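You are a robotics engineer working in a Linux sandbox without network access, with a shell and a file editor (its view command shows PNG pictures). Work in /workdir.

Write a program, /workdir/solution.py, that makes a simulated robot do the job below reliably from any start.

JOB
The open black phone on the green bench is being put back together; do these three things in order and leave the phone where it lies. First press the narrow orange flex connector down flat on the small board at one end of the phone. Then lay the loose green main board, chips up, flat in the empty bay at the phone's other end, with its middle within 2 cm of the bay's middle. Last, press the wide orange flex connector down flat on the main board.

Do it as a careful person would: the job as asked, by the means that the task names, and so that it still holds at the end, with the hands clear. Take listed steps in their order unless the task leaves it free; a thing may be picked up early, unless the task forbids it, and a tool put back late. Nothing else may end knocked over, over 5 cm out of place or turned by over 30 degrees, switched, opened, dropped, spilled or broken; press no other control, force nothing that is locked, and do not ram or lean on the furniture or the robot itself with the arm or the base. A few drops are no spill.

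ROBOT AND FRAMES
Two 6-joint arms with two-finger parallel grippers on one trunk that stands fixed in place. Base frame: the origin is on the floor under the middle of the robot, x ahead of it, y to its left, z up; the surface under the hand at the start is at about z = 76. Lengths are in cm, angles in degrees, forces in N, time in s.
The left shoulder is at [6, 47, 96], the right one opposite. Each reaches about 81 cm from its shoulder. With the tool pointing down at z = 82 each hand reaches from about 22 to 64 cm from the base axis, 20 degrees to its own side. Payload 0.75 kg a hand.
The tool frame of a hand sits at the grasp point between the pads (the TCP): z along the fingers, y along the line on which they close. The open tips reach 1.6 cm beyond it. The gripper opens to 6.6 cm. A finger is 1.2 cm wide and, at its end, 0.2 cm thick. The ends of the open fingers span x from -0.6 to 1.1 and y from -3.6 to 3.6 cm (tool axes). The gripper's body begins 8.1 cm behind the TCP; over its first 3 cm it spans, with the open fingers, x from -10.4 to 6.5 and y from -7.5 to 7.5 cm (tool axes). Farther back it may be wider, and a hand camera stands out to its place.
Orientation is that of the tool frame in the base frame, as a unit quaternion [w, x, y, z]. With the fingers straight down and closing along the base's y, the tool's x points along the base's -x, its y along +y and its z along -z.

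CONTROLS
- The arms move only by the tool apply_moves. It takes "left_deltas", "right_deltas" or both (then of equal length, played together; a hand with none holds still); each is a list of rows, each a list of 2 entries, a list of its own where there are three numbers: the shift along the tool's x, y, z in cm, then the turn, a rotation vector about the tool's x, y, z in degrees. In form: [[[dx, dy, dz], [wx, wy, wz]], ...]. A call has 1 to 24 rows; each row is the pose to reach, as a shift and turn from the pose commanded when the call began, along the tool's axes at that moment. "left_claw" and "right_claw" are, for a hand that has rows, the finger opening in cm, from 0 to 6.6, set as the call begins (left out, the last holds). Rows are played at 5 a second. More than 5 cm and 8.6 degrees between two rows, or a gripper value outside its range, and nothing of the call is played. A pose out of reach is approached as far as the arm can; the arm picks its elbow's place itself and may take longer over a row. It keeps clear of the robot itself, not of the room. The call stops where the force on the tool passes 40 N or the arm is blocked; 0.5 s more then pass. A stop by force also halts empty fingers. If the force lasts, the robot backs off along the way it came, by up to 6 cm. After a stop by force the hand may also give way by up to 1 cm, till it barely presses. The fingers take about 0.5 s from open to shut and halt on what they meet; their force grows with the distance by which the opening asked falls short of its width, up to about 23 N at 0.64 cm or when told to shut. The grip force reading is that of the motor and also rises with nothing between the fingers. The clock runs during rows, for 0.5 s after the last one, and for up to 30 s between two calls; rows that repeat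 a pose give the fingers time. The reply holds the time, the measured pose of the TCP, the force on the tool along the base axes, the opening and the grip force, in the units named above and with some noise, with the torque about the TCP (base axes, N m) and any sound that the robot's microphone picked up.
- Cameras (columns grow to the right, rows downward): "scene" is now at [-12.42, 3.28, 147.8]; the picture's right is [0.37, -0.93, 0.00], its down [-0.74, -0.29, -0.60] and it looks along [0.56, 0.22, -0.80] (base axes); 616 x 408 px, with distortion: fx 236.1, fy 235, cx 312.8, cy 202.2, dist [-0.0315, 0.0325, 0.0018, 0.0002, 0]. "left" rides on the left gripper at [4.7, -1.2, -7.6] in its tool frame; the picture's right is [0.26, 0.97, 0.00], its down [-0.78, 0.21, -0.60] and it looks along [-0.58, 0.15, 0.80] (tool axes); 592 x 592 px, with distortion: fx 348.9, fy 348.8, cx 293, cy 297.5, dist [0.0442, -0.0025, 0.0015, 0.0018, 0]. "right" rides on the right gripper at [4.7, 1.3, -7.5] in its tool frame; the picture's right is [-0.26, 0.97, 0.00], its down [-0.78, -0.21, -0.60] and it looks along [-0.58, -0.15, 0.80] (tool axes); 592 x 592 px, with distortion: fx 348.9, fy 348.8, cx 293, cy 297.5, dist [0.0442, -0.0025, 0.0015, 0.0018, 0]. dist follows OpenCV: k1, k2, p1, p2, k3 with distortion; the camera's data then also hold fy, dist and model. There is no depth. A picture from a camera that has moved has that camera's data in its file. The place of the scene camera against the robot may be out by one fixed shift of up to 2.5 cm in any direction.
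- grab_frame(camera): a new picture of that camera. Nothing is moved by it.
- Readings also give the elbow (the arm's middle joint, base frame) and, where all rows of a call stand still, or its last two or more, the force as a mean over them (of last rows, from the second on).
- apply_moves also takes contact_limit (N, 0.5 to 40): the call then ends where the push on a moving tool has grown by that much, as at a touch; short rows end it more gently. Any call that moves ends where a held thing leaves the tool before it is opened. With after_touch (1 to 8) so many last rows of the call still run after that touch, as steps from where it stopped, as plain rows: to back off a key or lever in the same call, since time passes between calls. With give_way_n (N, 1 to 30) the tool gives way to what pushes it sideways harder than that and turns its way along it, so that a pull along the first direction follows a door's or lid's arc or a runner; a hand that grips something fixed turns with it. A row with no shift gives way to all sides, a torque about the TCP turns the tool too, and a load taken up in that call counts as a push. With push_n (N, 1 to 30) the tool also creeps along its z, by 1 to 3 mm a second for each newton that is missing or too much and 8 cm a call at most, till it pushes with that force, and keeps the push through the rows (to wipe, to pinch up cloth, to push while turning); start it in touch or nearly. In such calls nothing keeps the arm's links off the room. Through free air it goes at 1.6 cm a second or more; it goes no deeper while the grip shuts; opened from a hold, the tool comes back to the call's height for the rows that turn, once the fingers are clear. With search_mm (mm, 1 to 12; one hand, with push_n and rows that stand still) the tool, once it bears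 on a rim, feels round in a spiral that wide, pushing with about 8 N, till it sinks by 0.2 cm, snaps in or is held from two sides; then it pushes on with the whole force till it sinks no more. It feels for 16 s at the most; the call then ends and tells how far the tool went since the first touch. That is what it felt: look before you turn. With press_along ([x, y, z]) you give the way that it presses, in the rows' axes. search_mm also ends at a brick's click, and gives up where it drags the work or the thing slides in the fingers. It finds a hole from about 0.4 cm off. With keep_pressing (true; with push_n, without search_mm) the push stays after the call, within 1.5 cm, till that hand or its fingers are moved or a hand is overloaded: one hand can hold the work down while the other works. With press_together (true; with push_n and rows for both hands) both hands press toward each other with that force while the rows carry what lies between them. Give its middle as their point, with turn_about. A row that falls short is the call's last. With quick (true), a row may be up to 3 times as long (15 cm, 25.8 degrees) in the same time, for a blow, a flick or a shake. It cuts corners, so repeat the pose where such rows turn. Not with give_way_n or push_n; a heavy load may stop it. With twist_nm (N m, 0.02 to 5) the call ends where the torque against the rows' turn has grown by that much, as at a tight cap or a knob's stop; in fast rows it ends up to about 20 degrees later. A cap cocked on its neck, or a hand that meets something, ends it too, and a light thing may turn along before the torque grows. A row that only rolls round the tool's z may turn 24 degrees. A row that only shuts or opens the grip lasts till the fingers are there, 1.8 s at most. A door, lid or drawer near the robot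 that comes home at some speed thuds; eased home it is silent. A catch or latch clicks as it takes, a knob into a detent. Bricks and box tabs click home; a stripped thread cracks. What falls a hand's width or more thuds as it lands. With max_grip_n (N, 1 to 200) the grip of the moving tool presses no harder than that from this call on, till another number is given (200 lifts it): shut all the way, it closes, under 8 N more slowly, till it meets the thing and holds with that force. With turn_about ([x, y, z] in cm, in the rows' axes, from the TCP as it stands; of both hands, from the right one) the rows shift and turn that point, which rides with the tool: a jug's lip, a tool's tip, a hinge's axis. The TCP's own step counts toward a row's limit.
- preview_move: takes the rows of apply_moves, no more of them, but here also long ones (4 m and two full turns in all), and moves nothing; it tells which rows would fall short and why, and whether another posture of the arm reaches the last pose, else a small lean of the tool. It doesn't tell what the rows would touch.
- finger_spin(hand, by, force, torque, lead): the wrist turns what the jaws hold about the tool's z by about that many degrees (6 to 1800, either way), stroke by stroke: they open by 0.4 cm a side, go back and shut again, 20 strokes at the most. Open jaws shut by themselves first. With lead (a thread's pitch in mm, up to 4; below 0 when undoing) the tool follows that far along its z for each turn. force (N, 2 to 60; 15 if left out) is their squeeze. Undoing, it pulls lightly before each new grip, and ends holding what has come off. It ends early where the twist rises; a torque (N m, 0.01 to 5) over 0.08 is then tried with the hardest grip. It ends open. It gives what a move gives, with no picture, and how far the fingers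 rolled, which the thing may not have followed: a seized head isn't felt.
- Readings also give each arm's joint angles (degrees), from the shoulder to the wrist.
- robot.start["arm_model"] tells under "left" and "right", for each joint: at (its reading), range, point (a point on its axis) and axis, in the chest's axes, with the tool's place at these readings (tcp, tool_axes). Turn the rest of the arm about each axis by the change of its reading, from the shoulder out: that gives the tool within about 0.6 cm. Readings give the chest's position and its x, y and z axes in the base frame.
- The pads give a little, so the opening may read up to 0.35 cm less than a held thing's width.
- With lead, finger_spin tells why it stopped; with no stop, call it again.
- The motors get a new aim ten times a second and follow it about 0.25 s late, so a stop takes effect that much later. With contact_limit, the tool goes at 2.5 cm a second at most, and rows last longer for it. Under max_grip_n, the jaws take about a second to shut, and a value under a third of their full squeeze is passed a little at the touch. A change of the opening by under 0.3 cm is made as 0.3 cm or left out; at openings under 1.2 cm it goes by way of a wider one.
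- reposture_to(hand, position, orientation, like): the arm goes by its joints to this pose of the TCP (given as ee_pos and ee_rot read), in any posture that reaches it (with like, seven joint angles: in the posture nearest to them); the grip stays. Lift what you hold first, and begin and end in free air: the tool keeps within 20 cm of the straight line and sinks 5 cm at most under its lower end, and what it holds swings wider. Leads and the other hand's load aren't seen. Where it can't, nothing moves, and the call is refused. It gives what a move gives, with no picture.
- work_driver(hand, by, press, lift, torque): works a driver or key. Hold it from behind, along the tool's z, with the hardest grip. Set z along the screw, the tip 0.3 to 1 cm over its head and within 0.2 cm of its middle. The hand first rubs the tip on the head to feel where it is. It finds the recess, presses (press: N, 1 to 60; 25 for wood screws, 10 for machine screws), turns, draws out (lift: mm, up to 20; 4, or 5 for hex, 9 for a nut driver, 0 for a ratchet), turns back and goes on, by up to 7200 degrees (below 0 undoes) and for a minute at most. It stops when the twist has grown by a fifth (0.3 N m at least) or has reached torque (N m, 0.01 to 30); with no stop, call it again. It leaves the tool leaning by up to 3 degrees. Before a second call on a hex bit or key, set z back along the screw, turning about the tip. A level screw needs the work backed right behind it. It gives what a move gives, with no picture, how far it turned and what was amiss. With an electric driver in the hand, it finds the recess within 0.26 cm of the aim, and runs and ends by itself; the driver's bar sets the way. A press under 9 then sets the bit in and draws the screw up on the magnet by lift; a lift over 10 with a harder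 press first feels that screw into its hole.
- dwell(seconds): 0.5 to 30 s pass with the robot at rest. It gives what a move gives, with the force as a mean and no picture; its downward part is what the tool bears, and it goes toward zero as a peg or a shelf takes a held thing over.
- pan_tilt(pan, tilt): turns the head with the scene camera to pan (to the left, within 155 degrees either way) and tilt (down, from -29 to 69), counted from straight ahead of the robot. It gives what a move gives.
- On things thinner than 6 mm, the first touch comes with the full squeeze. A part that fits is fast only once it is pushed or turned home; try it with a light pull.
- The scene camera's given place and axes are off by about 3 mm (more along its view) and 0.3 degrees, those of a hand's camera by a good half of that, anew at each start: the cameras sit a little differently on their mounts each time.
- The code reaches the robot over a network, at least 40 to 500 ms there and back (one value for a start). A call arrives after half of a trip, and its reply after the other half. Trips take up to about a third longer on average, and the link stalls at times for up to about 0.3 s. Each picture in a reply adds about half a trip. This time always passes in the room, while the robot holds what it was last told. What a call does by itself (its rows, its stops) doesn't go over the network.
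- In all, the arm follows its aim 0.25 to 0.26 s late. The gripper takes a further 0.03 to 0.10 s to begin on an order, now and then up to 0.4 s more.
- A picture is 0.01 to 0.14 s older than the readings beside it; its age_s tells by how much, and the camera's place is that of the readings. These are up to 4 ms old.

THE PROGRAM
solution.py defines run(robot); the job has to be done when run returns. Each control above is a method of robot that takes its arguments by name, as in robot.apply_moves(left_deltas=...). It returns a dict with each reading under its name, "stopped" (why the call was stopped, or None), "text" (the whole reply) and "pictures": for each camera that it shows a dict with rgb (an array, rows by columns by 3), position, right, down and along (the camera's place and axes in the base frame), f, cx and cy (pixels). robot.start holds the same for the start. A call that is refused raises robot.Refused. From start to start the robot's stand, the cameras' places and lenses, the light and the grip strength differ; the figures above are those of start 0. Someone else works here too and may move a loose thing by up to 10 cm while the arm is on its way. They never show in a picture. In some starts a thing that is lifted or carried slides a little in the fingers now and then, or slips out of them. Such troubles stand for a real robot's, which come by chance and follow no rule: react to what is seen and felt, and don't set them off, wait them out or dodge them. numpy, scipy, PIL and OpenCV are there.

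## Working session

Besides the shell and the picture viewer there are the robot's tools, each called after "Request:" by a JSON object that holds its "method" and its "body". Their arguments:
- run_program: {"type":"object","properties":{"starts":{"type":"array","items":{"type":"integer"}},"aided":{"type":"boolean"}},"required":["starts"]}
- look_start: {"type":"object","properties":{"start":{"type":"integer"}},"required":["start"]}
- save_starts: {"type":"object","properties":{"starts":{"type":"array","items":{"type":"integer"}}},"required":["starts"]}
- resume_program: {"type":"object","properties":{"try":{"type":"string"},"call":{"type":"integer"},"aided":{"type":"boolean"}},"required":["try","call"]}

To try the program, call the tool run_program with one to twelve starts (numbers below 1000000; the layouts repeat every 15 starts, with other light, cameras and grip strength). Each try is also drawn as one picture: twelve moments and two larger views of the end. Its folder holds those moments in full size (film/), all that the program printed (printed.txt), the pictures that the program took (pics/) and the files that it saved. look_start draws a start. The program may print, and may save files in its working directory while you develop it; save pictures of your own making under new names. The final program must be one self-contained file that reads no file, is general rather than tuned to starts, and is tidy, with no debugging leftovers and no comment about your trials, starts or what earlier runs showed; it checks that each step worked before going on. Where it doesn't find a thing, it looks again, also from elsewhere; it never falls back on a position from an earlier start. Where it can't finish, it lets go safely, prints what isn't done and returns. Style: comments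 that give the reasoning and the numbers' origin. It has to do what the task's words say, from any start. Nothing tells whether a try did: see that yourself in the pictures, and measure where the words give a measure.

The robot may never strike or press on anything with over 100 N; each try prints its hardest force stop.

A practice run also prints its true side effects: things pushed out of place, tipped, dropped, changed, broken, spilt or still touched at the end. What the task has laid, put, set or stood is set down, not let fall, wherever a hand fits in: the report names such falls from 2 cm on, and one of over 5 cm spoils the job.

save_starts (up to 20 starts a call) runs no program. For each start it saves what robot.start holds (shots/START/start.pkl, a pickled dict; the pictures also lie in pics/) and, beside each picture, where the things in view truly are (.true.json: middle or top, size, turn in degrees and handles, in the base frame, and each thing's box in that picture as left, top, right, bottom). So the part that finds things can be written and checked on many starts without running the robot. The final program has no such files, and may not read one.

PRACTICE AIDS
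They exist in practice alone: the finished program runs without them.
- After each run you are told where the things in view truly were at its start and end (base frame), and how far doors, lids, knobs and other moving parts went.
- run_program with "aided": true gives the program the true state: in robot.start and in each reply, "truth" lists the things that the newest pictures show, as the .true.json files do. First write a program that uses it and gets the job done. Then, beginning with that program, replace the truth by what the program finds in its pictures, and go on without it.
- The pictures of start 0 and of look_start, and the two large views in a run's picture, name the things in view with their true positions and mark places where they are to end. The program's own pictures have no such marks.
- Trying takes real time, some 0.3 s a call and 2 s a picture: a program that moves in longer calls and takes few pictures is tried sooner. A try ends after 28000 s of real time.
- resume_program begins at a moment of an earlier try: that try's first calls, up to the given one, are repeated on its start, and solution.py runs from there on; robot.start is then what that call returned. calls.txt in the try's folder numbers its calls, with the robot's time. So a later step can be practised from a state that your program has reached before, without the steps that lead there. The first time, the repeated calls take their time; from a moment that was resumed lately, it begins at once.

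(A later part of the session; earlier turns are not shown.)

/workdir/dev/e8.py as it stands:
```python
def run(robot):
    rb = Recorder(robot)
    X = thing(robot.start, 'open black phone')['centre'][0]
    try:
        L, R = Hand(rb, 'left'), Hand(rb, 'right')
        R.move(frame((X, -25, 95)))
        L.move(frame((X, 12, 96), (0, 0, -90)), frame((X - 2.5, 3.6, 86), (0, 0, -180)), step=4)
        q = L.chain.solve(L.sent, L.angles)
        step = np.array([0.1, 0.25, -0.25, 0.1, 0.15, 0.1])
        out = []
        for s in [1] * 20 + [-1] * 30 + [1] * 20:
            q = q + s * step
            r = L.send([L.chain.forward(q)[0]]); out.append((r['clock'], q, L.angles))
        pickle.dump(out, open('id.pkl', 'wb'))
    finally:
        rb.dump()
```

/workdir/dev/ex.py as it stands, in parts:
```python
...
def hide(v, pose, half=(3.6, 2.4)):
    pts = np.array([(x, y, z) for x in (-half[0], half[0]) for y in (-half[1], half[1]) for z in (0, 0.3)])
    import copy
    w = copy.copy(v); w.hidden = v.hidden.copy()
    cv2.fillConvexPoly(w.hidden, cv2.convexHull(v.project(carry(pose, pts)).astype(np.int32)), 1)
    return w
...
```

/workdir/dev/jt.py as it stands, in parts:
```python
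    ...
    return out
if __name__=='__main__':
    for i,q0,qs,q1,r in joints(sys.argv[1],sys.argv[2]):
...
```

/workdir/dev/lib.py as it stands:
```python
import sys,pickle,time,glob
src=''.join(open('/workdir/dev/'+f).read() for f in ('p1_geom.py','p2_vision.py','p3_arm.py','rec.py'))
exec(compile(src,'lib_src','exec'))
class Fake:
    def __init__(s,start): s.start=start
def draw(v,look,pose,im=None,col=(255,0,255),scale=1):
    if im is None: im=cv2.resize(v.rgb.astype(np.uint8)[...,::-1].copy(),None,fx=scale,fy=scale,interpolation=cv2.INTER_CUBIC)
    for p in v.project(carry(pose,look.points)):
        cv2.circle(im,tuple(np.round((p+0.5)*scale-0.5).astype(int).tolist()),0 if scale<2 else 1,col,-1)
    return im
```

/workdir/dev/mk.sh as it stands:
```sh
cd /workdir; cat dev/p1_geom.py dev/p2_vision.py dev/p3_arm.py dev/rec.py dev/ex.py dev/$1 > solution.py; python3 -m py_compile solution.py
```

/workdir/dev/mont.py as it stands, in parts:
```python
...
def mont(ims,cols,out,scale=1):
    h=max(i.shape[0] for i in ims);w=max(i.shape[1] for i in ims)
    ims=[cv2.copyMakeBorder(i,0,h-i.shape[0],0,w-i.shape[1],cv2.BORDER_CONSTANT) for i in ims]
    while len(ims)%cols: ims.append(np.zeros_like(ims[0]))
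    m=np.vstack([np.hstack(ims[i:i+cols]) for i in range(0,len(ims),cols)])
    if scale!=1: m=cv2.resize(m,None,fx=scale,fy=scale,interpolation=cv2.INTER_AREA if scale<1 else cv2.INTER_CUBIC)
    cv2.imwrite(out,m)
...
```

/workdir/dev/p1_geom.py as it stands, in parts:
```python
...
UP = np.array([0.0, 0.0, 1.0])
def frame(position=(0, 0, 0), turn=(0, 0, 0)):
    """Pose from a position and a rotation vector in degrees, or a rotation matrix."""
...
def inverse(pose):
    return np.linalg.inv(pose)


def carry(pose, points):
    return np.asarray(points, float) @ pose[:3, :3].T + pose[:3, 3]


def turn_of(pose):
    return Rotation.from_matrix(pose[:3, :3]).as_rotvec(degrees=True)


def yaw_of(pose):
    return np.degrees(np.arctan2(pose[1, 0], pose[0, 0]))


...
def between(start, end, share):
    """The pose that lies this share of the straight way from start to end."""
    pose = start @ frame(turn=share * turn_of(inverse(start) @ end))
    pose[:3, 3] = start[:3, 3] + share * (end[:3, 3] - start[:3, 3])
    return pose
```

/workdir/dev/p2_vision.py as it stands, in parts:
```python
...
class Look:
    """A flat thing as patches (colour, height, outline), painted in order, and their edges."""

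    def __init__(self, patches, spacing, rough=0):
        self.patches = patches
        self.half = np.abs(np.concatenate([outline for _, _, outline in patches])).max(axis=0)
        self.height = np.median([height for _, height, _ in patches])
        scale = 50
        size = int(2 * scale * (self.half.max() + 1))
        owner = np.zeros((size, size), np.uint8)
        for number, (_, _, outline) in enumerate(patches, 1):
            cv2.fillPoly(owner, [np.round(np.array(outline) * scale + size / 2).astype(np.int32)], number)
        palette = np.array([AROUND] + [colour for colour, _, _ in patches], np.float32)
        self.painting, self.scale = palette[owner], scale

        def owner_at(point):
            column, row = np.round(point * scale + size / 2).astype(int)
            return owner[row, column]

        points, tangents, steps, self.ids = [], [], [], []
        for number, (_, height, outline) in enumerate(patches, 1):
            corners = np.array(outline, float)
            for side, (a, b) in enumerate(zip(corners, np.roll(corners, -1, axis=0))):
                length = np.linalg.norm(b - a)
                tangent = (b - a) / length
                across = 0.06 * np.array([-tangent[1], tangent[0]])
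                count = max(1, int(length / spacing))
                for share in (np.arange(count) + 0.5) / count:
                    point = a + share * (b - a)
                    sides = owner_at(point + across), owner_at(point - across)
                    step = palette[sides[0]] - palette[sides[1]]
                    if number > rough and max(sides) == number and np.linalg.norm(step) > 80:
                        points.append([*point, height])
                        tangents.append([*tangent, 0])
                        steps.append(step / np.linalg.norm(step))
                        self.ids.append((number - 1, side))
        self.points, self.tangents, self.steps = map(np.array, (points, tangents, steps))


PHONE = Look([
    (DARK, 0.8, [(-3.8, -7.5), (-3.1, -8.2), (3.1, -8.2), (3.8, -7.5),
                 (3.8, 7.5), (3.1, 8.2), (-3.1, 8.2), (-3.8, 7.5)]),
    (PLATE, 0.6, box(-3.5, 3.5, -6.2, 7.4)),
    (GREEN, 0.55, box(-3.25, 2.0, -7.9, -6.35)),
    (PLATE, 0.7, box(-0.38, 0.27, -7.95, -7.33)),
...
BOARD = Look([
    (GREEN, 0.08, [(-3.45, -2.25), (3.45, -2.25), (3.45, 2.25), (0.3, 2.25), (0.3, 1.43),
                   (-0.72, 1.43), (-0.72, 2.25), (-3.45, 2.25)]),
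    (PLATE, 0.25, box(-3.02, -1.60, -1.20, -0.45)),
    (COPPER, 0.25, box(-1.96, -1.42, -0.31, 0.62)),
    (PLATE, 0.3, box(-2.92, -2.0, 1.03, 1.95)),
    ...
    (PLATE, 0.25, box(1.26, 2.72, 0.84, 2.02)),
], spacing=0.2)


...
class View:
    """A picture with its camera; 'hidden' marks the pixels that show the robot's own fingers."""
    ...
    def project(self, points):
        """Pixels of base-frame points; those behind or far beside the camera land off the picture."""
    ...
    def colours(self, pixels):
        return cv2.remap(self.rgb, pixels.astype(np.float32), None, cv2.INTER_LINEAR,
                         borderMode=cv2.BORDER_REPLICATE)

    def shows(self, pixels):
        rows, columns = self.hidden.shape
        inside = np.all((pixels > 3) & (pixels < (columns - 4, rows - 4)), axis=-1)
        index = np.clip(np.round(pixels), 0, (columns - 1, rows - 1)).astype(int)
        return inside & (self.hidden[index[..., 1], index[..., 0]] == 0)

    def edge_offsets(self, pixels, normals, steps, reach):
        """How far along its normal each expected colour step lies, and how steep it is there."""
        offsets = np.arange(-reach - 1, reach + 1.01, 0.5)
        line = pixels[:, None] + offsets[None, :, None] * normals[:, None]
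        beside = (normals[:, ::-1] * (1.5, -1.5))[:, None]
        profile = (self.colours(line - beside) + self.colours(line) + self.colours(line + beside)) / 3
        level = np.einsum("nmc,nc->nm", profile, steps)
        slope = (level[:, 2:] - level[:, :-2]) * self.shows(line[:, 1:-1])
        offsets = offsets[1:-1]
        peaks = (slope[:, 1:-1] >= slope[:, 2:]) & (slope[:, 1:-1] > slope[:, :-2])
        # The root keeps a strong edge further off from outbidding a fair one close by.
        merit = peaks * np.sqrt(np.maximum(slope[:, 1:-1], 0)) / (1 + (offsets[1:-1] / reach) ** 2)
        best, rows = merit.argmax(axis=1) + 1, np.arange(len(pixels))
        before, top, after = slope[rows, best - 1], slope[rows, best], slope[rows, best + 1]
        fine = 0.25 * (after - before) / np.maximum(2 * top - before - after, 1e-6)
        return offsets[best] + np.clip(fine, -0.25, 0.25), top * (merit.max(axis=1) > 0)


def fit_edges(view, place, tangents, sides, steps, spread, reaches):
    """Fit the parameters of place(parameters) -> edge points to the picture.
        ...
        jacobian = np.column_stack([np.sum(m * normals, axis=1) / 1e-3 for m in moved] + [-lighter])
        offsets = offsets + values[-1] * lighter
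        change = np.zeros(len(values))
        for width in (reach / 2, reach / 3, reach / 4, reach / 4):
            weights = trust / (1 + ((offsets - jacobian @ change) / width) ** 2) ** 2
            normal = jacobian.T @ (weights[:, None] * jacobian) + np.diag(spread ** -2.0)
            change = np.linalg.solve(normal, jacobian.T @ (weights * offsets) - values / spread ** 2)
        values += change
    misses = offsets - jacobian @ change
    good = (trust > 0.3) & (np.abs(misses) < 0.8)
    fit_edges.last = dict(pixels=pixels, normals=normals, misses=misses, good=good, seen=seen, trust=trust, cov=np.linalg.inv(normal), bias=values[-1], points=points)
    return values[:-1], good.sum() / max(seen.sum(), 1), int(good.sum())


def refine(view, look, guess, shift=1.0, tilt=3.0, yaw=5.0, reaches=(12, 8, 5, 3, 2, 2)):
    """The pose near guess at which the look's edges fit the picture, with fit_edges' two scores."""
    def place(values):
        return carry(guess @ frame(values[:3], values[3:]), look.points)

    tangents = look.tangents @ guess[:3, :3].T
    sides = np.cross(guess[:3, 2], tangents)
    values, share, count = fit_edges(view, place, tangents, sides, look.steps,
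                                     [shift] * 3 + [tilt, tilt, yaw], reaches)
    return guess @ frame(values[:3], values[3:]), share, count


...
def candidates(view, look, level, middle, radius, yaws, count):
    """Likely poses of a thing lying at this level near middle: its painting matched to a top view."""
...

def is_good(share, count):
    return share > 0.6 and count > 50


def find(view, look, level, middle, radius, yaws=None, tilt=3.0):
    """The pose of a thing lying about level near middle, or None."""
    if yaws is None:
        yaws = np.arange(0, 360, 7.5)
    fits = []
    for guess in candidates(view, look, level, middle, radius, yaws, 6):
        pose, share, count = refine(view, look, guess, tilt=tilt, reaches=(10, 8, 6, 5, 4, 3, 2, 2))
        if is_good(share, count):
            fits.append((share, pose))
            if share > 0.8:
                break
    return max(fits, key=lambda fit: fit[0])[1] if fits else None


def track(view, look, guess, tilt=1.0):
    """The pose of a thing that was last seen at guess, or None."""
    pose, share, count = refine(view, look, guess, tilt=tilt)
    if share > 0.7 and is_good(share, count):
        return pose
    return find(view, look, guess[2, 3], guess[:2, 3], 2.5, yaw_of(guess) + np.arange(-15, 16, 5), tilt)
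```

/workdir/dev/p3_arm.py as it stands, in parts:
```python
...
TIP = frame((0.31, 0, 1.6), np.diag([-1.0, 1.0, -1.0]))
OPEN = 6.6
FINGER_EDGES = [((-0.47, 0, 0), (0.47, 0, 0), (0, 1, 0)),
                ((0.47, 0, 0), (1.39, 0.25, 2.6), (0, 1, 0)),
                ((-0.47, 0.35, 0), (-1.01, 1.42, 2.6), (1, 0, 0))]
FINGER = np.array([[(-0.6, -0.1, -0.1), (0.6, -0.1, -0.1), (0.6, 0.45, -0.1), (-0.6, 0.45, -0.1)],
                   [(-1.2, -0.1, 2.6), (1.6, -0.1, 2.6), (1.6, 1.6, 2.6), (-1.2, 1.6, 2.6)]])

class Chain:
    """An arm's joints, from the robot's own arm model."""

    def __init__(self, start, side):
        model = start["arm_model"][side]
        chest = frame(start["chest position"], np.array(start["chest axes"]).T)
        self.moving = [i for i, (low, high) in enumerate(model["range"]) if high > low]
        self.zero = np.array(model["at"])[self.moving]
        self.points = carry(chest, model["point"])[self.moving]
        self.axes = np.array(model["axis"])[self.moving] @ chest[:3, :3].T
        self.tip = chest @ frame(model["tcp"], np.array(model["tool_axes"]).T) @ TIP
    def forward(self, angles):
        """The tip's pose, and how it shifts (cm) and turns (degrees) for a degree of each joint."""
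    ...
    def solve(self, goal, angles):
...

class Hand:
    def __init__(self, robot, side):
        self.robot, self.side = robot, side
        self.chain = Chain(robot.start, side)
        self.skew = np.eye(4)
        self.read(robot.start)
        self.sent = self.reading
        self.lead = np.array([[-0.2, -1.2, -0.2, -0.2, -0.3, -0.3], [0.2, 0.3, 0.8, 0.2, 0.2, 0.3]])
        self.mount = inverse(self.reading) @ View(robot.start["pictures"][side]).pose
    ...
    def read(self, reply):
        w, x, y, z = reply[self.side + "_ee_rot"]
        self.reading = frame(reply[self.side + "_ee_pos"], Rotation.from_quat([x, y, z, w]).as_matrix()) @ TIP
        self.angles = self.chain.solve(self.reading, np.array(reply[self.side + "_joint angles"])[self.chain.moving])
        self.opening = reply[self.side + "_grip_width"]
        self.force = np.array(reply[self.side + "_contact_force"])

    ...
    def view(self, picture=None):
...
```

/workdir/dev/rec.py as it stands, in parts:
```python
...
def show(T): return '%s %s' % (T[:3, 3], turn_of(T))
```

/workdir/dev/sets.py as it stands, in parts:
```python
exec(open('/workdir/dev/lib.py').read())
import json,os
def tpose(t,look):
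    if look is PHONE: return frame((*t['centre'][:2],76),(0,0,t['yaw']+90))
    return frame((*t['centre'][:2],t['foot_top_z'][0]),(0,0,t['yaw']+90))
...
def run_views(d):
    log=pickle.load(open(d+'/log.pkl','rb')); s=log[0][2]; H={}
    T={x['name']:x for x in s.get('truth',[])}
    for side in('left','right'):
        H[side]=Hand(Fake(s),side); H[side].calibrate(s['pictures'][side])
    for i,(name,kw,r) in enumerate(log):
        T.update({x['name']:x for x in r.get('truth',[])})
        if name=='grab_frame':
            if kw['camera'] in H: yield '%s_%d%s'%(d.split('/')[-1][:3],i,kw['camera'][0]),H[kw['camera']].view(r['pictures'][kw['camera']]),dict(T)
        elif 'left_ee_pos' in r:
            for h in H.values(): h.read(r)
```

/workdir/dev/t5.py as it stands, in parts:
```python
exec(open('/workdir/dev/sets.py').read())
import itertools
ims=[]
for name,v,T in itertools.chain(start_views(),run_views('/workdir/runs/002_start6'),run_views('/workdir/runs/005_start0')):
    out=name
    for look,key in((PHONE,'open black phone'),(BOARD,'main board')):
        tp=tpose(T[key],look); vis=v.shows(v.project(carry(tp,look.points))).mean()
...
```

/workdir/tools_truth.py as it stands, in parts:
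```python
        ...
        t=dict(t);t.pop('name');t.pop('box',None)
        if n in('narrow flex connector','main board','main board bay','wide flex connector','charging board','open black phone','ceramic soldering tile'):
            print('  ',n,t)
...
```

View /workdir/v/a.png

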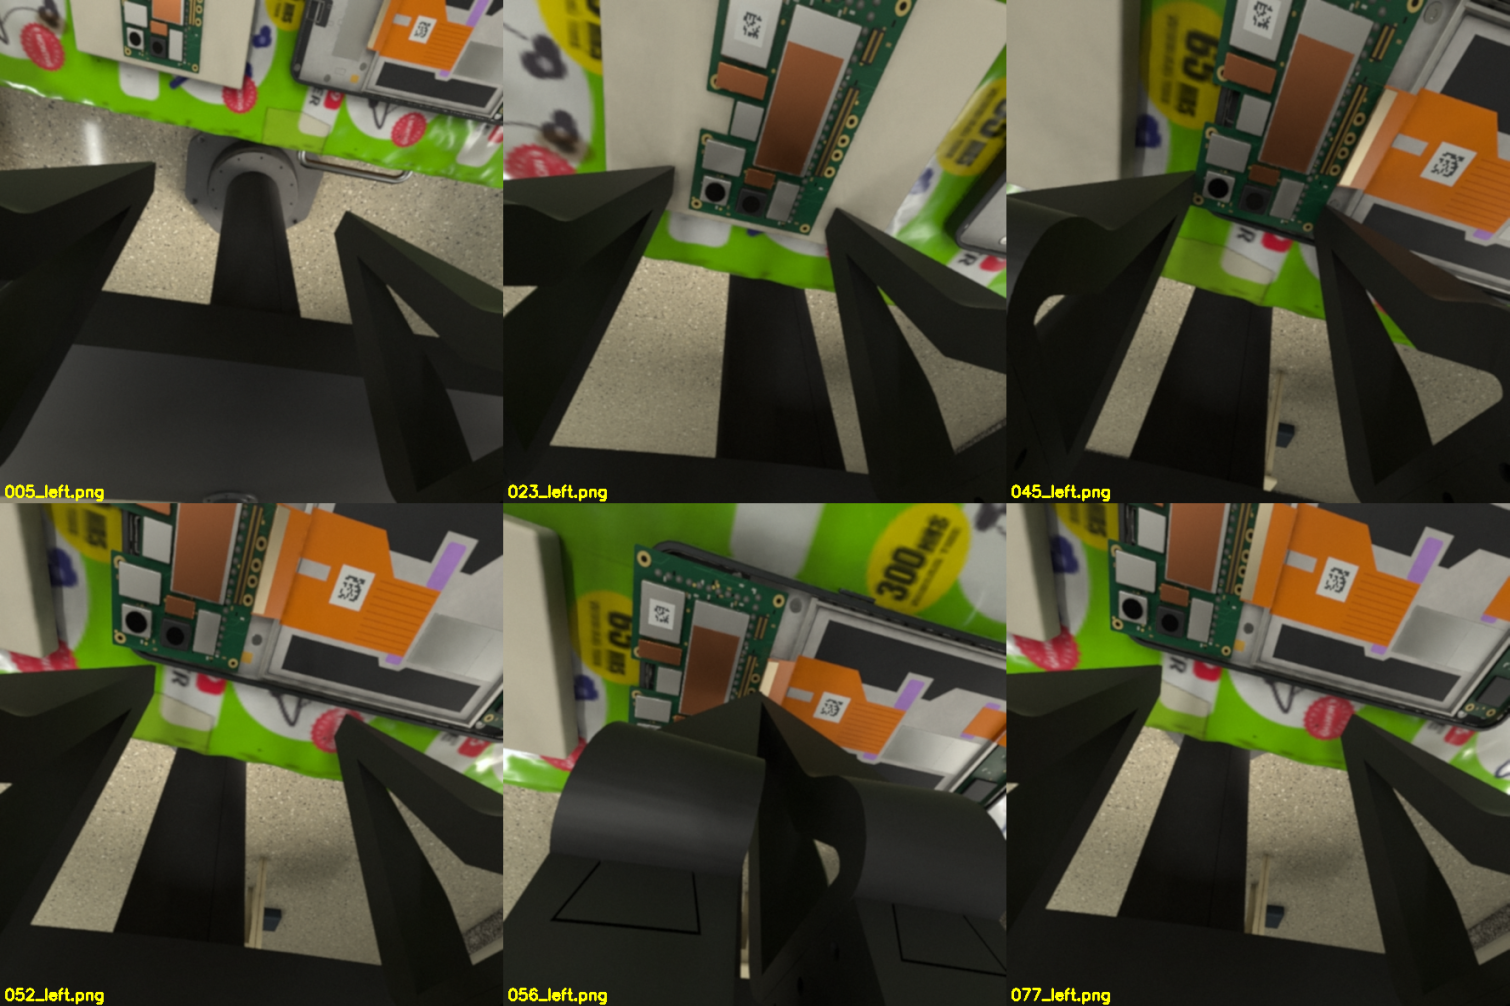

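```bash
cd /workdir; cat > dev/t7.py <<'E'
exec(open('/workdir/dev/sets.py').read())
sys.path.append('/workdir/dev'); from mont import mont
def locate(v,T,key='open black phone',look=PHONE):
    tp=tpose(T[key],look); return find(v,look,tp[2,3],tp[:2,3],3.0,np.arange(-10,11,5))
def ortho(v,pose,xs,ys,s=130):
    x,y=np.meshgrid(np.arange(xs[0],xs[1],1/s),np.arange(ys[1],ys[0],-1/s))
    im=v.colours(v.project(carry(pose,np.dstack([x,y,0*x])))).astype(np.uint8)[...,::-1].copy()
    for gx in np.arange(np.ceil(xs[0]*2)/2,xs[1],0.5):
        c=int((gx-xs[0])*s); im[::6,c]=(255,255,0); cv2.putText(im,'%.1f'%gx,(c,12),0,0.4,(255,255,0),1)
    for gy in np.arange(np.ceil(ys[0]*2)/2,ys[1],0.5):
        r=min(int((ys[1]-gy)*s),len(im)-1); im[r,::6]=(255,255,0); cv2.putText(im,'%.1f'%gy,(0,r),0,0.4,(255,255,0),1)
    return im
if __name__=='__main__':
  ims=[]
  for d,ids in(('008_start1',(46,68)),('007_start0',(41,))):
    for name,v,T in run_views('/workdir/runs/'+d):
        if int(name[4:-1]) in ids:
            p=locate(v,T); a=T['wide flex connector']['now']; print(name,a)
            ims.append(ortho(v,p@frame((0,3,0.62),(a,0,0)),(-1.9,2.1),(-0.5,1.6)))
  V=list(run_views('/workdir/runs/004_start0'))
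  for name,v,T in (V[0],V[2],V[-1]):
    p=locate(v,T); a=T['narrow flex connector']['now']; print(name,a)
    ims.append(ortho(v,p@frame((0,-6,0.62),(0,0,180))@frame(turn=(a,0,0)),(-3,1),(-0.5,1.6)))
  mont(ims,3,'/workdir/v/a.png')
E
rm -f v/a.png; python3 dev/t7.py
```

```text
008_46l 24.0
008_68l -0.0
007_41l 31.9
004_2r 22.0
004_7r 22.0
004_41r 1.4
```

View /workdir/v/a.png

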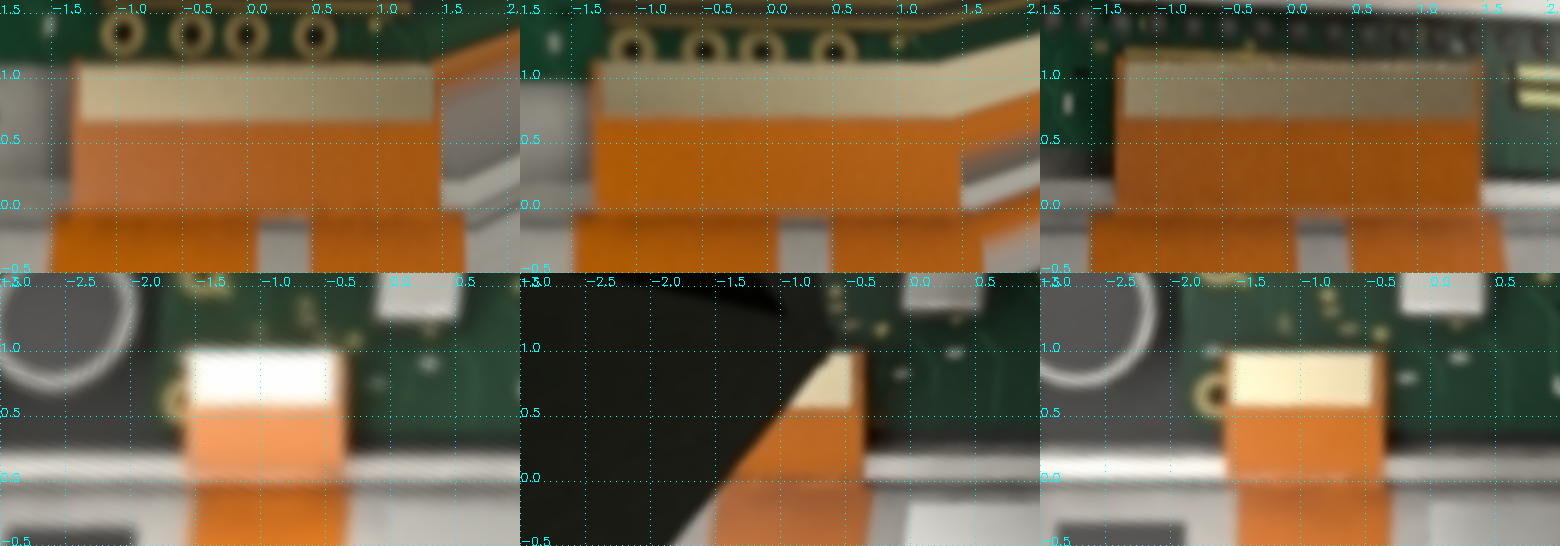

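```bash
cd /workdir; cat > dev/t8.py <<'E'
exec(open('/workdir/dev/t7.py').read().split("if __name__")[0])
class Flex:
    def __init__(self,name,hinge,width,film,length):
        self.name,self.hinge,self.width,self.film,self.length=name,hinge,width,film,length
    def angle(self,view,phone,dbg=False):
        across=np.linspace(-0.4,0.4,9)*self.width; along=np.linspace(0.3,self.length-0.1,9)
        edges=[(np.c_[across,np.full(9,y)],(0,1)) for y in (self.film,self.length)]+[(np.c_[np.full(9,s*self.width/2),along],(s,0)) for s in(-1,1)]
        points=np.array([[(*(p+k*0.04*np.array(o)),0) for p in ps] for k in(-1,1) for ps,o in edges]).reshape(2,-1,3)
        angles=np.arange(-6,101)
        px=np.array([view.project(carry(phone@self.hinge@frame(turn=(a,0,0)),points)) for a in angles])
        w=(view.colours(px.reshape(len(angles),-1,2))@(1,0,-1)).reshape(px.shape[:3])
        sh=view.shows(px).all(axis=1)
        sc=(np.clip(w[:,0]-w[:,1],-80,80)*sh).mean(axis=1)
        b=sc.argmax()
        return angles[b],sc[b],sh[b].mean(),max(sc[np.abs(angles-angles[b])>10])
N=Flex('narrow flex connector',frame((0.96,-6,0.62),(0,0,180)),1.22,0.57,1.0); W=Flex('wide flex connector',frame((0.08,3,0.62)),2.82,0.68,1.12)
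CH=Look(BOARD.patches,0.2,rough=1)
for d in('004_start0','007_start0','008_start1'):
    for name,v,T in run_views('/workdir/runs/'+d):
        out=name
        p=locate(v,T) if v.shows(v.project(carry(tpose(T['open black phone'],PHONE),PHONE.points))).mean()>0.25 else None
        if p is not None:
            for f in(N,W):
                a,s,vis,s2=f.angle(v,p)
                if vis>0.5: out+=' | %s %d (%.0f) sc %.0f/%.0f vis %.1f'%(f.name[:4],a,T[f.name]['now'],s,s2,vis)
        t=T['main board']; tp=frame(np.array(t['centre'])-(0,0,.15),(0,0,t['yaw']+90))
        if v.shows(v.project(carry(tp,BOARD.points))).mean()>0.4:
            b=find(v,CH,tp[2,3],tp[:2,3],2.5,np.arange(-10,11,5),tilt=8)
            if b is None: out+=' | no board'
            else:
                b1,s1,n1=refine(v,CH,b,reaches=(3,2,2)); b2,s2,n2=refine(v,BOARD,b,reaches=(3,2,2))
                out+=' | t%d %.2f %d %.2f '%(t['tilt'],s1,n1,s2)+show(inverse(b2)@b1)+(' rel '+show(inverse(p)@b1) if p is not None else '')
        if out!=name: print(out.replace('  ',' '))
E
python3 dev/t8.py
```

```text
004_2r | narr 18 (22) sc 27/26 vis 1.0 | wide 23 (24) sc 49/46 vis 1.0
004_39r | narr -1 (1) sc 32/26 vis 0.6
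004_41r | narr 3 (1) sc 50/45 vis 1.0
007_3l | narr 85 (22) sc 32/27 vis 1.0 | wide 50 (24) sc 21/20 vis 1.0 | t0 1.00 210 0.99 [-0.03 0.09 -0.26] [-0.73 0.82 0.34] rel [-1.04 16.09 1.02] [-0.59 0.1 -0.09]
007_5l | t0 0.87 184 0.67 [ 0.03 0.  -0.05] [-0.07 -0.05 0.05]
007_7l | t0 0.82 173 0.70 [ 0.05 0.01 -0.1 ] [ 0.11 -0.71 0.06]
007_9l | t0 0.86 182 0.75 [ 0.06 0.  -0.08] [ 0.19 -0.99 0.09]
007_11l | t0 0.91 191 0.79 [ 0.06 0.  -0.08] [ 0.2 -0.94 0.05]
007_13l | t0 0.90 189 0.75 [ 0.06 0.  -0.08] [ 0.29 -0.94 0.08]
007_15l | t0 0.88 185 0.78 [ 0.06 0.  -0.08] [ 0.43 -0.86 0.06]
007_17l | t0 0.88 185 0.76 [ 0.06 0.  -0.07] [ 0.38 -0.85 0.06]
007_19l | t1 0.88 186 0.75 [ 0.06 0.  -0.07] [ 0.29 -0.6  0.05] rel [1.72 6.89 2.03] [-0.08 -1.59 -0.07]
007_21l | t8 0.91 192 0.76 [ 0.06 0.01 -0.07] [-0.05 -0.52 0.08]
007_23l | t9 0.92 193 0.75 [ 0.06 0.01 -0.07] [-0.06 -0.52 0.11]
007_25l | t8 0.90 189 0.71 [ 0.06 0.01 -0.07] [ 0.11 -0.44 0.07]
007_27l | t8 0.91 191 0.68 [ 0.05 0.01 -0.06] [-0.02 -0.3  0.07]
007_29l | t8 0.90 189 0.68 [ 0.06 0.01 -0.08] [-0.01 -0.45 0.11]
007_31l | t8 0.90 188 0.69 [ 0.06 0.01 -0.07] [-0.04 -0.39 0.08]
007_33l | t8 0.90 188 0.68 [ 0.03 0.  -0.04] [ 0.01 -0.24 0.05]
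007_35l | t8 0.90 189 0.69 [ 0.06 0.01 -0.08] [ 0.03 -0.42 0.1 ]
007_37l | t3 0.91 191 0.61 [-0. 0. 0.] [ 0.02 -0.  -0.01]
007_39l | t0 0.94 198 0.63 [ 0.02 0.01 -0.03] [ 0.21 -0.15 -0.05]
007_41l | wide 30 (32) sc 47/42 vis 1.0 | t0 0.93 188 0.65 [ 0.  0.  -0.01] [ 0.02 -0.11 -0.02] rel [-0.04 5.64 0.38] [ 0.25 -0.33 -2.67]
008_4l | wide 47 (24) sc 18/18 vis 0.6 | t0 1.00 99 0.99 [-0.01 0.06 -0.2 ] [ 0.23 -0.76 0.07] rel [-1.02 16.09 1.11] [ 1.08 -1.5 -0.17]
008_6l | t0 0.97 198 0.88 [ 0.  -0.  -0.02] [ 0.17 -0.39 0.06]
008_8l | t0 0.95 197 0.88 [-0.  -0.  -0.02] [-0.03 -0.39 0.06]
008_10l | t0 0.95 200 0.87 [-0.  -0.  -0.03] [ 0.05 -0.45 0.06]
008_12l | t0 0.93 191 0.83 [-0.  -0.  -0.01] [-0.33 -0.24 0.05]
008_14l | t0 0.92 187 0.82 [ 0.  -0.  -0.01] [-0.25 -0.22 0.05]
008_16l | t0 0.94 189 0.84 [ 0.  -0.  -0.02] [-0.02 -0.19 0.03]
008_18l | t0 0.92 187 0.82 [ 0.  -0.  -0.01] [-0.04 -0.37 0.05]
008_20l | t0 0.92 186 0.82 [ 0.  -0.  -0.01] [-0.2 -0.38 0.02]
008_22l | t1 0.88 174 0.81 [ 0.  -0.  -0.01] [-0.14 -0.31 0.04]
008_24l | t2 0.87 174 0.79 [ 0.  -0.  -0.01] [-0.02 -0.27 0.03]
008_26l | t2 0.88 175 0.81 [ 0.  -0.  -0.01] [-0.13 -0.35 0.05]
008_28l | t7 0.87 173 0.79 [ 0.  -0.  -0.02] [ 0.03 -0.36 0.08]
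008_30l | t7 0.84 166 0.74 [ 0.  -0.01 -0.02] [ 0.42 -0.46 0.11]
008_32l | t7 0.85 169 0.75 [ 0.  -0.  -0.01] [ 0.35 -0.27 0. ]
008_34l | t7 0.86 171 0.74 [ 0.  -0.  -0.01] [ 0.26 -0.17 -0.01]
008_36l | wide 26 (24) sc 34/29 vis 1.0 | t8 0.85 169 0.71 [ 0.  -0.  -0.01] [ 0.27 -0.2  0.01] rel [-0.15 6.17 0.72] [7.36 0.1 0.01]
008_38l | t7 0.85 168 0.69 [ 0.  -0.  -0.01] [ 0.32 -0.11 0.01]
008_40l | wide 27 (24) sc 34/28 vis 1.0 | t7 0.84 167 0.68 [ 0.  0.  -0.01] [ 0.27 -0.12 -0. ] rel [-0.08 6.16 0.76] [ 6.88 0.03 -0.4 ]
008_42l | t7 0.82 159 0.66 [ 0.  -0.  -0.01] [ 0.36 -0.27 0.06]
008_44l | wide 27 (24) sc 34/30 vis 1.0 | t7 0.90 177 0.73 [ 0.  -0.  -0.01] [ 0.1 -0.08 0.01] rel [-0.08 6.19 0.65] [ 6.58 -0.17 -0.73]
008_46l | wide 26 (24) sc 37/31 vis 0.9 | t7 0.91 127 0.67 [ 0.  -0.  0.02] [-1.07 -0.98 -0.01] rel [-0.05 6.19 0.74] [ 7.06 -1.79 -0.82]
008_49l | t7 0.83 96 0.71 [-0.04 -0.01 -0.07] [ 0.33 0.78 -0.03] rel [-0.14 6.18 0.55] [ 6.62 -0.17 -0.8 ]
008_51l | t7 0.83 95 0.69 [-0.03 -0.  -0.06] [ 0.17 0.78 -0.05] rel [-0.14 6.18 0.55] [ 6.41 -0.28 -0.76]
008_53l | t7 0.88 99 0.70 [-0.04 -0.  -0.08] [0.62 0.81 0.02] rel [-0.15 6.19 0.54] [ 7.22 -0.25 -0.84]
008_55l | t7 0.85 93 0.69 [-0.04 -0.  -0.08] [ 0.71 0.69 -0. ] rel [-0.15 6.2  0.55] [ 7.42 -0.34 -0.89]
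008_57l | t7 0.86 94 0.66 [-0.04 0.  -0.09] [ 0.92 0.56 -0.02] rel [-0.15 6.21 0.55] [ 7.72 -0.47 -0.89]
008_59l | t7 0.86 94 0.65 [-0.04 -0.  -0.09] [ 0.89 0.68 -0.05] rel [-0.15 6.2  0.55] [ 7.73 -0.42 -0.95]
008_61l | t7 0.83 91 0.65 [-0.04 -0.  -0.07] [0.63 0.84 0.03] rel [-0.15 6.2  0.54] [ 7.32 -0.33 -0.87]
008_63l | t7 0.88 98 0.66 [-0.03 -0.  -0.06] [0.21 0.79 0.02] rel [-0.15 6.19 0.55] [ 6.67 -0.25 -0.83]
008_65l | t7 0.85 94 0.63 [-0.03 -0.  -0.06] [ 0.5  0.9 -0.06] rel [-0.14 6.19 0.56] [ 6.91 -0.23 -0.81]
008_68l | wide 7 (-0) sc 36/32 vis 0.8 | t7 0.93 125 0.70 [-0.01 -0.  -0.03] [ 0.04 -0.15 -0.12] rel [-0.05 6.2  0.73] [ 7.17 -1.97 -0.96]
```

```bash
cd /workdir; mkdir -p dev/old; cp dev/p2_vision.py dev/p3_arm.py dev/old/; python3 - <<'E'
p='dev/p2_vision.py'; s=open(p).read()
# Look: 'telling' points
s=s.replace("def __init__(self, patches, spacing, rough=0):","def __init__(self, patches, spacing, rough=0, unsure=0):")
s=s.replace("points, tangents, steps, self.ids = [], [], [], []","points, tangents, steps, telling = [], [], [], []")
s=s.replace("for side, (a, b) in enumerate(zip(corners, np.roll(corners, -1, axis=0))):","for a, b in zip(corners, np.roll(corners, -1, axis=0)):")
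s=s.replace("self.ids.append((number - 1, side))","telling.append(number > unsure)")
s=s.replace("self.points, self.tangents, self.steps = map(np.array, (points, tangents, steps))","self.points, self.tangents, self.steps, self.telling = map(np.array, (points, tangents, steps, telling))")
s=s.replace("], spacing=0.2)\n","], spacing=0.2, unsure=1)\n")
i=s.index("    misses = offsets - jacobian @ change"); j=s.index("def refine")
s=s[:i]+"    return values[:-1], seen, (trust > 0.3) & (np.abs(offsets - jacobian @ change) < 0.8)\n\n\n"+s[j:]
s=s.replace("""    values, share, count = fit_edges(view, place, tangents, sides, look.steps,
                                     [shift] * 3 + [tilt, tilt, yaw], reaches)
    return guess @ frame(values[:3], values[3:]), share, count""","""    values, seen, fitting = fit_edges(view, place, tangents, sides, look.steps,
                                      [shift] * 3 + [tilt, tilt, yaw], reaches)
    count = np.sum(fitting & look.telling)
    return guess @ frame(values[:3], values[3:]), count / max(np.sum(seen & look.telling), 1), count""")
s=s.replace('''    def edge_offsets(''','''    def hide(self, pixels):
        cv2.fillConvexPoly(self.hidden, cv2.convexHull(pixels.reshape(-1, 2).astype(np.int32)), 1)

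    def edge_offsets(''')
i=s.index("def is_good")
s=s[:i]+'''def is_good(share, count):
    return share > 0.7 and count > 45


def find(view, look, level, middle, radius, yaws=np.arange(0, 360, 7.5), tilt=3.0):
    """The pose of a thing lying about level near middle, or None."""
    best, best_share = None, 0
    for guess in candidates(view, look, level, middle, radius, yaws, 8):
        pose, share, count = refine(view, look, guess, tilt=tilt, reaches=(10, 8, 6, 5, 4, 3, 2, 2))
        if is_good(share, count) and share > best_share:
            best, best_share = pose, share
        if best_share > 0.82:
            break
    return best


def track(view, look, guess, tilt):
    """The pose of a thing that was last seen at guess, or None."""
    for reaches in ((6, 4, 3, 2, 2), (14, 10, 8, 5, 4, 3, 2, 2)):
        pose, share, count = refine(view, look, guess, tilt=tilt, reaches=reaches)
        if is_good(share - 0.08, count):
            return pose
    return find(view, look, guess[2, 3], guess[:2, 3], 3, yaw_of(guess) + np.arange(-15, 16, 5), tilt)


class Flex:
    """A flex connector: a flap hinged along its own x, orange up to 'film', then a steel strip."""

    def __init__(self, name, hinge, width, film, length):
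        self.name, self.hinge, self.length = name, hinge, length
        across, along = np.linspace(-0.4, 0.4, 10) * width, np.linspace(0.05, length - 0.05, 12)
        edges = [(x, y, 0, 0, 1, 0) for x in across for y in (film, length)]
        edges += [(side * width / 2, y, 0, side, 0, 0) for y in along for side in (-1, 1)]
        self.points, self.outward = np.hsplit(np.array(edges, float), 2)

    def angle(self, view, phone):
        """How far it stands up, in degrees; None if too little of it shows."""
        def place(values):
            return carry(phone @ self.hinge @ frame(values[:3], (values[3] + rough, 0, 0)), self.points)

        cooler = np.array([-1, 0, 1]) / 2 ** 0.5
        angles, scores = np.arange(0, 101, 2), []
        for angle in angles:
            pose = phone @ self.hinge @ frame(turn=(angle, 0, 0))
            pixels = view.project(carry(pose, [self.points - 0.05 * self.outward, self.points + 0.05 * self.outward]))
            inside, outside = view.colours(pixels) @ cooler
            scores.append(np.sum(np.clip(outside - inside, -50, 50) * view.shows(pixels).all(axis=0)))
        rough = angles[np.argmax(scores)]
        axes = (phone @ self.hinge @ frame(turn=(rough, 0, 0)))[:3, :3]
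        sides = self.outward @ axes.T
        values, _, fitting = fit_edges(view, place, np.cross(axes[:, 2], sides), sides,
                                       np.tile(cooler, (len(sides), 1)), [0.03, 0.02, 0.03, 10], (4, 3, 2, 2))
        return rough + values[3] if fitting.mean() > 0.4 else None


NARROW = Flex("narrow flex connector", frame((0.96, -6.0, 0.62), (0, 0, 180)), 1.22, 0.57, 1.0)
WIDE = Flex("wide flex connector", frame((0.08, 3.0, 0.62)), 2.82, 0.68, 1.12)


'''
open(p,'w').write(s)

p='dev/p3_arm.py'; s=open(p).read()
s=s[:s.index("class Hand:")]+'''class Trouble(Exception):
    """A step went wrong in a way that a fresh attempt may mend."""


class Hand:
    def __init__(self, robot, side):
        self.robot, self.side = robot, side
        self.chain = Chain(robot.start, side)
        self.skew = np.eye(4)
        self.read(robot.start)
        self.sent = self.reading
        self.sag = np.array([0.0, -0.8, 0.2, 0.0, 0.0, 0.0])
        self.play = np.array([0.15, 1.2, 0.5, 0.18, 0.22, 0.2])
        self.mount = inverse(self.reading) @ View(robot.start["pictures"][side]).pose
        self.mount_error, self.mount_share = np.zeros(3), 0

    @property
    def tip(self):
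        return self.reading @ self.skew

    def read(self, reply):
        w, x, y, z = reply[self.side + "_ee_rot"]
        self.reading = frame(reply[self.side + "_ee_pos"], Rotation.from_quat([x, y, z, w]).as_matrix()) @ TIP
        self.angles = self.chain.solve(self.reading, np.array(reply[self.side + "_joint angles"])[self.chain.moving])
        self.opening = reply[self.side + "_grip_width"]

    def send(self, rows, opening=None):
        """Play rows of joint angles."""
        for first in range(0, len(rows), 24):
            poses = [self.chain.forward(row)[0] for row in rows[first:first + 24]]
            steps = [inverse(self.sent @ inverse(TIP)) @ pose @ inverse(TIP) for pose in poses]
            order = {self.side + "_deltas": [[step[:3, 3].tolist(), turn_of(step).tolist()] for step in steps]}
            if opening is not None:
                order[self.side + "_claw"] = float(opening)
            reply = self.robot.apply_moves(**order)
            self.read(reply)
            self.sent = self.reading if reply["stopped"] else poses[-1]
            if reply["stopped"]:
                raise Trouble(f"the {self.side} arm was stopped: {reply['stopped']}")

    def grip(self, opening):
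        self.send([self.chain.solve(self.sent, self.angles)] * 4, opening)

    def move(self, *goals, step=2.5, opening=None):
        path, last = [self.angles], self.tip
        for goal in goals:
            length = np.linalg.norm(goal[:3, 3] - last[:3, 3])
            count = int(max(length / step, np.linalg.norm(turn_of(goal @ inverse(last))) / 6)) + 1
            for share in np.arange(1, count + 1) / count:
                path.append(self.chain.solve(between(last, goal, share) @ inverse(self.skew), path[-1]))
            last = goal
        rows, way, mark, run = [], np.zeros(6), path[0], np.zeros(6)
        slides = np.ptp(path, axis=0) > SLIP
        for before, after in zip(path, path[1:]):
            moves = slides & (np.abs(after - mark) > 0.05)
            new_way = np.where(moves, np.sign(after - mark), way)
            run = np.where(new_way == way, run, 0) + moves * (after - mark)
            if np.any(np.abs(new_way - way) * self.play > 0.4):
                rows.append(before + self.sag + new_way * self.play)
            way, mark = new_way, np.where(moves, after, mark)
            rows.append(after + self.sag + way * self.play)
        self.send(rows + [rows[-1]] * 2 + [path[-1] + self.sag], opening)
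        short = np.clip(path[-1] - self.angles, -0.8, 0.8) * (np.abs(run) > 0.7)
        self.sag += 0.25 * short
        self.play = np.maximum(self.play + 0.15 * way * short, 0.1)

    def travel(self, goal, opening=None):
        """A long move: up to a safe height first, and round the way that the wrist has room for."""
        start = self.tip
        start[2, 3] = max(start[2, 3], min(goal[2, 3], SAFE))
        turn = (yaw_of(goal) - yaw_of(start) + 180) % 360 - 180
        middles = [frame((start[:3, 3] + goal[:3, 3]) / 2, (0, 0, yaw_of(start) + turn / 2 + extra))
                   for extra in (0, 180)]
        middle = min(middles, key=lambda pose: abs(self.chain.solve(goal, self.chain.solve(pose, self.angles))[5]))
        self.move(start, middle, goal, step=3.5, opening=opening)

    def creep(self, goal, tolerance=0.04):
        weights = np.array([1 / 0.03] * 3 + [1 / 0.5] * 3)
        waited, last = np.zeros(6), np.zeros(6)
        for _ in range(25):
            miss = np.append(goal[:3, 3] - self.tip[:3, 3], turn_of(goal @ inverse(self.tip)))
            if np.abs(miss[:3]).max() < tolerance and np.abs(miss[3:]).max() < 0.7:
                break
            system = np.vstack([weights[:, None] * self.chain.forward(self.angles)[1], np.diag(1 / MOBILITY)])
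            wanted = np.linalg.lstsq(system, np.append(weights * miss, np.zeros(6)), rcond=None)[0]
            waited, last = np.where(wanted * last > 0, waited + 1, 0), wanted
            limit = self.play * (0.8 + 0.03 * waited) + 0.5 * np.abs(wanted)
            self.send([self.angles + self.sag + np.clip(10 * wanted, -limit, limit)])
        self.send([self.angles + self.sag])

    def press(self, depth):
        lever = self.chain.forward(self.angles)[1][2]
        rest = self.angles + self.sag
        push = -np.sign(lever) * self.play * (np.abs(lever) > 0.2)
        self.send([rest + push - lever / (lever @ lever) * depth * share for share in (0, 0.25, 0.5, 0.75, 1, 1)])

    def view(self, picture=None):
        view = View(picture or self.robot.grab_frame(camera=self.side)["pictures"][self.side])
        if self.mount_share < 0.95 and self.opening > OPEN - 0.1:
            self.calibrate(view)
        view.tip = view.pose @ inverse(self.mount) @ self.skew
        view.pose = view.tip @ frame(-self.mount_error) @ self.mount
        for sign in (-1, 1):
            for part in (FINGER, KNUCKLE):
                end, shaft = view.project(carry(view.tip, (part + (0, self.opening / 2, 0)) * (1, sign, 1)))
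                view.hide(np.array([end, end + 8 * (shaft - end)]))
        return view

    def level(self, view, flat):
        """Take a thing that lies flat as a spirit level; returns its pose in the corrected frame."""
        eye = view.pose[:3, 3]
        righting = frame(eye, np.degrees(np.cross(flat[:3, 2], UP))) @ frame(-eye)
        self.skew = self.skew @ inverse(view.tip) @ righting @ view.tip
        view.tip, view.pose = righting @ view.tip, righting @ view.pose
        return righting @ flat

    def calibrate(self, view):
        view = copy.copy(view)
        view.pose = self.mount
        shares = (np.arange(14)[:, None] + 1) / 15
        points, tangents, sides = [], [], []
        for mirror in (np.array([1, -1, 1]), np.array([1, 1, 1])):
            for start, end, inward in map(np.array, FINGER_EDGES):
                points.extend((start + shares * (end - start) + (0, self.opening / 2, 0)) * mirror)
                tangents.extend([(end - start) * mirror] * len(shares))
                sides.extend([inward * mirror] * len(shares))
        points, tangents, sides = map(np.array, (points, tangents, sides))
        darker = np.full(points.shape, -3 ** -0.5)
        rgb, view.rgb = view.rgb, np.minimum(view.rgb.max(axis=2, keepdims=True), 90).repeat(3, axis=2)
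        rough, _, _ = fit_edges(view, lambda shift: points + shift, tangents, sides, darker, [0.3] * 3,
                                (20, 16, 12, 12, 8, 8))
        view.rgb = rgb
        fine, _, fitting = fit_edges(view, lambda shift: points + rough + shift, tangents, sides, darker, [0.3] * 3,
                                     (5, 4, 3, 2, 2))
        if fitting.mean() > self.mount_share:
            self.mount_error, self.mount_share = rough + fine, fitting.mean()


'''
s=s.replace("\n\nclass Chain","""KNUCKLE = np.array([[(-1.9, 0.3, 5.0), (0, 0.3, 5.0), (0, 3.0, 5.0), (-1.9, 3.0, 5.0)],
                    [(-2.1, 0.3, 5.6), (0, 0.3, 5.6), (0, 3.0, 5.6), (-2.1, 3.0, 5.6)]])
SLIP = np.array([0.08, 0.15, 0.2, 0.2, 0.25, 0.25])
MOBILITY = np.array([0.2, 0.4, 0.5, 0.15, 0.25, 0.4])
BENCH = 76.0
SAFE = BENCH + 10


class Chain""",1)
open(p,'w').write(s)
E
sed -i '1i import copy\n' dev/p1_geom.py
sed -i 's/h.calibrate(s\[.pictures.\]\[side\]); //; s/H\[side\].calibrate(/H[side].view(/' dev/sets.py
cat > dev/t9.py <<'E'
exec(open('/workdir/dev/t7.py').read().split("if __name__")[0])
ims=[]
for d in('004_start0','007_start0','008_start1'):
    for name,v,T in run_views('/workdir/runs/'+d):
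        if name in('008_49l','008_40l','004_7r','008_46l'):
            im=v.rgb.astype(np.uint8)[...,::-1].copy()*1; im=np.clip(im*1.6,0,255).astype(np.uint8); c,_=cv2.findContours(v.hidden,cv2.RETR_LIST,cv2.CHAIN_APPROX_SIMPLE); cv2.drawContours(im,c,-1,(0,0,255),1); ims.append(im)
        if name in ('004_2r','004_39r','004_41r','007_41l','008_36l','008_44l','008_46l','008_68l'):
            p=locate(v,T); print(name,[(f.angle(v,p),T[f.name]['now']) for f in(NARROW,WIDE)])
mont(ims,4,'/workdir/v/a.png',0.65)
E
rm -f v/a.png; python3 dev/t9.py
```

```text
004_2r [(np.float64(19.56024146003943), 22.0), (np.float64(22.248526864512158), 24.0)]
004_39r [(np.float64(-1.1970243240919252), 1.4), (None, 23.9)]
004_41r [(np.float64(7.61465171281292), 1.4), (None, 23.9)]
007_41l [(None, 22.0), (np.float64(31.73759366556199), 31.9)]
008_36l [(None, 22.0), (np.float64(28.35671197928556), 24.0)]
008_44l [(None, 22.0), (np.float64(28.60458160782014), 24.0)]
008_46l [(None, 22.0), (np.float64(27.877958470135184), 24.0)]
008_68l [(None, 22.0), (np.float64(7.340732523355891), -0.0)]
```

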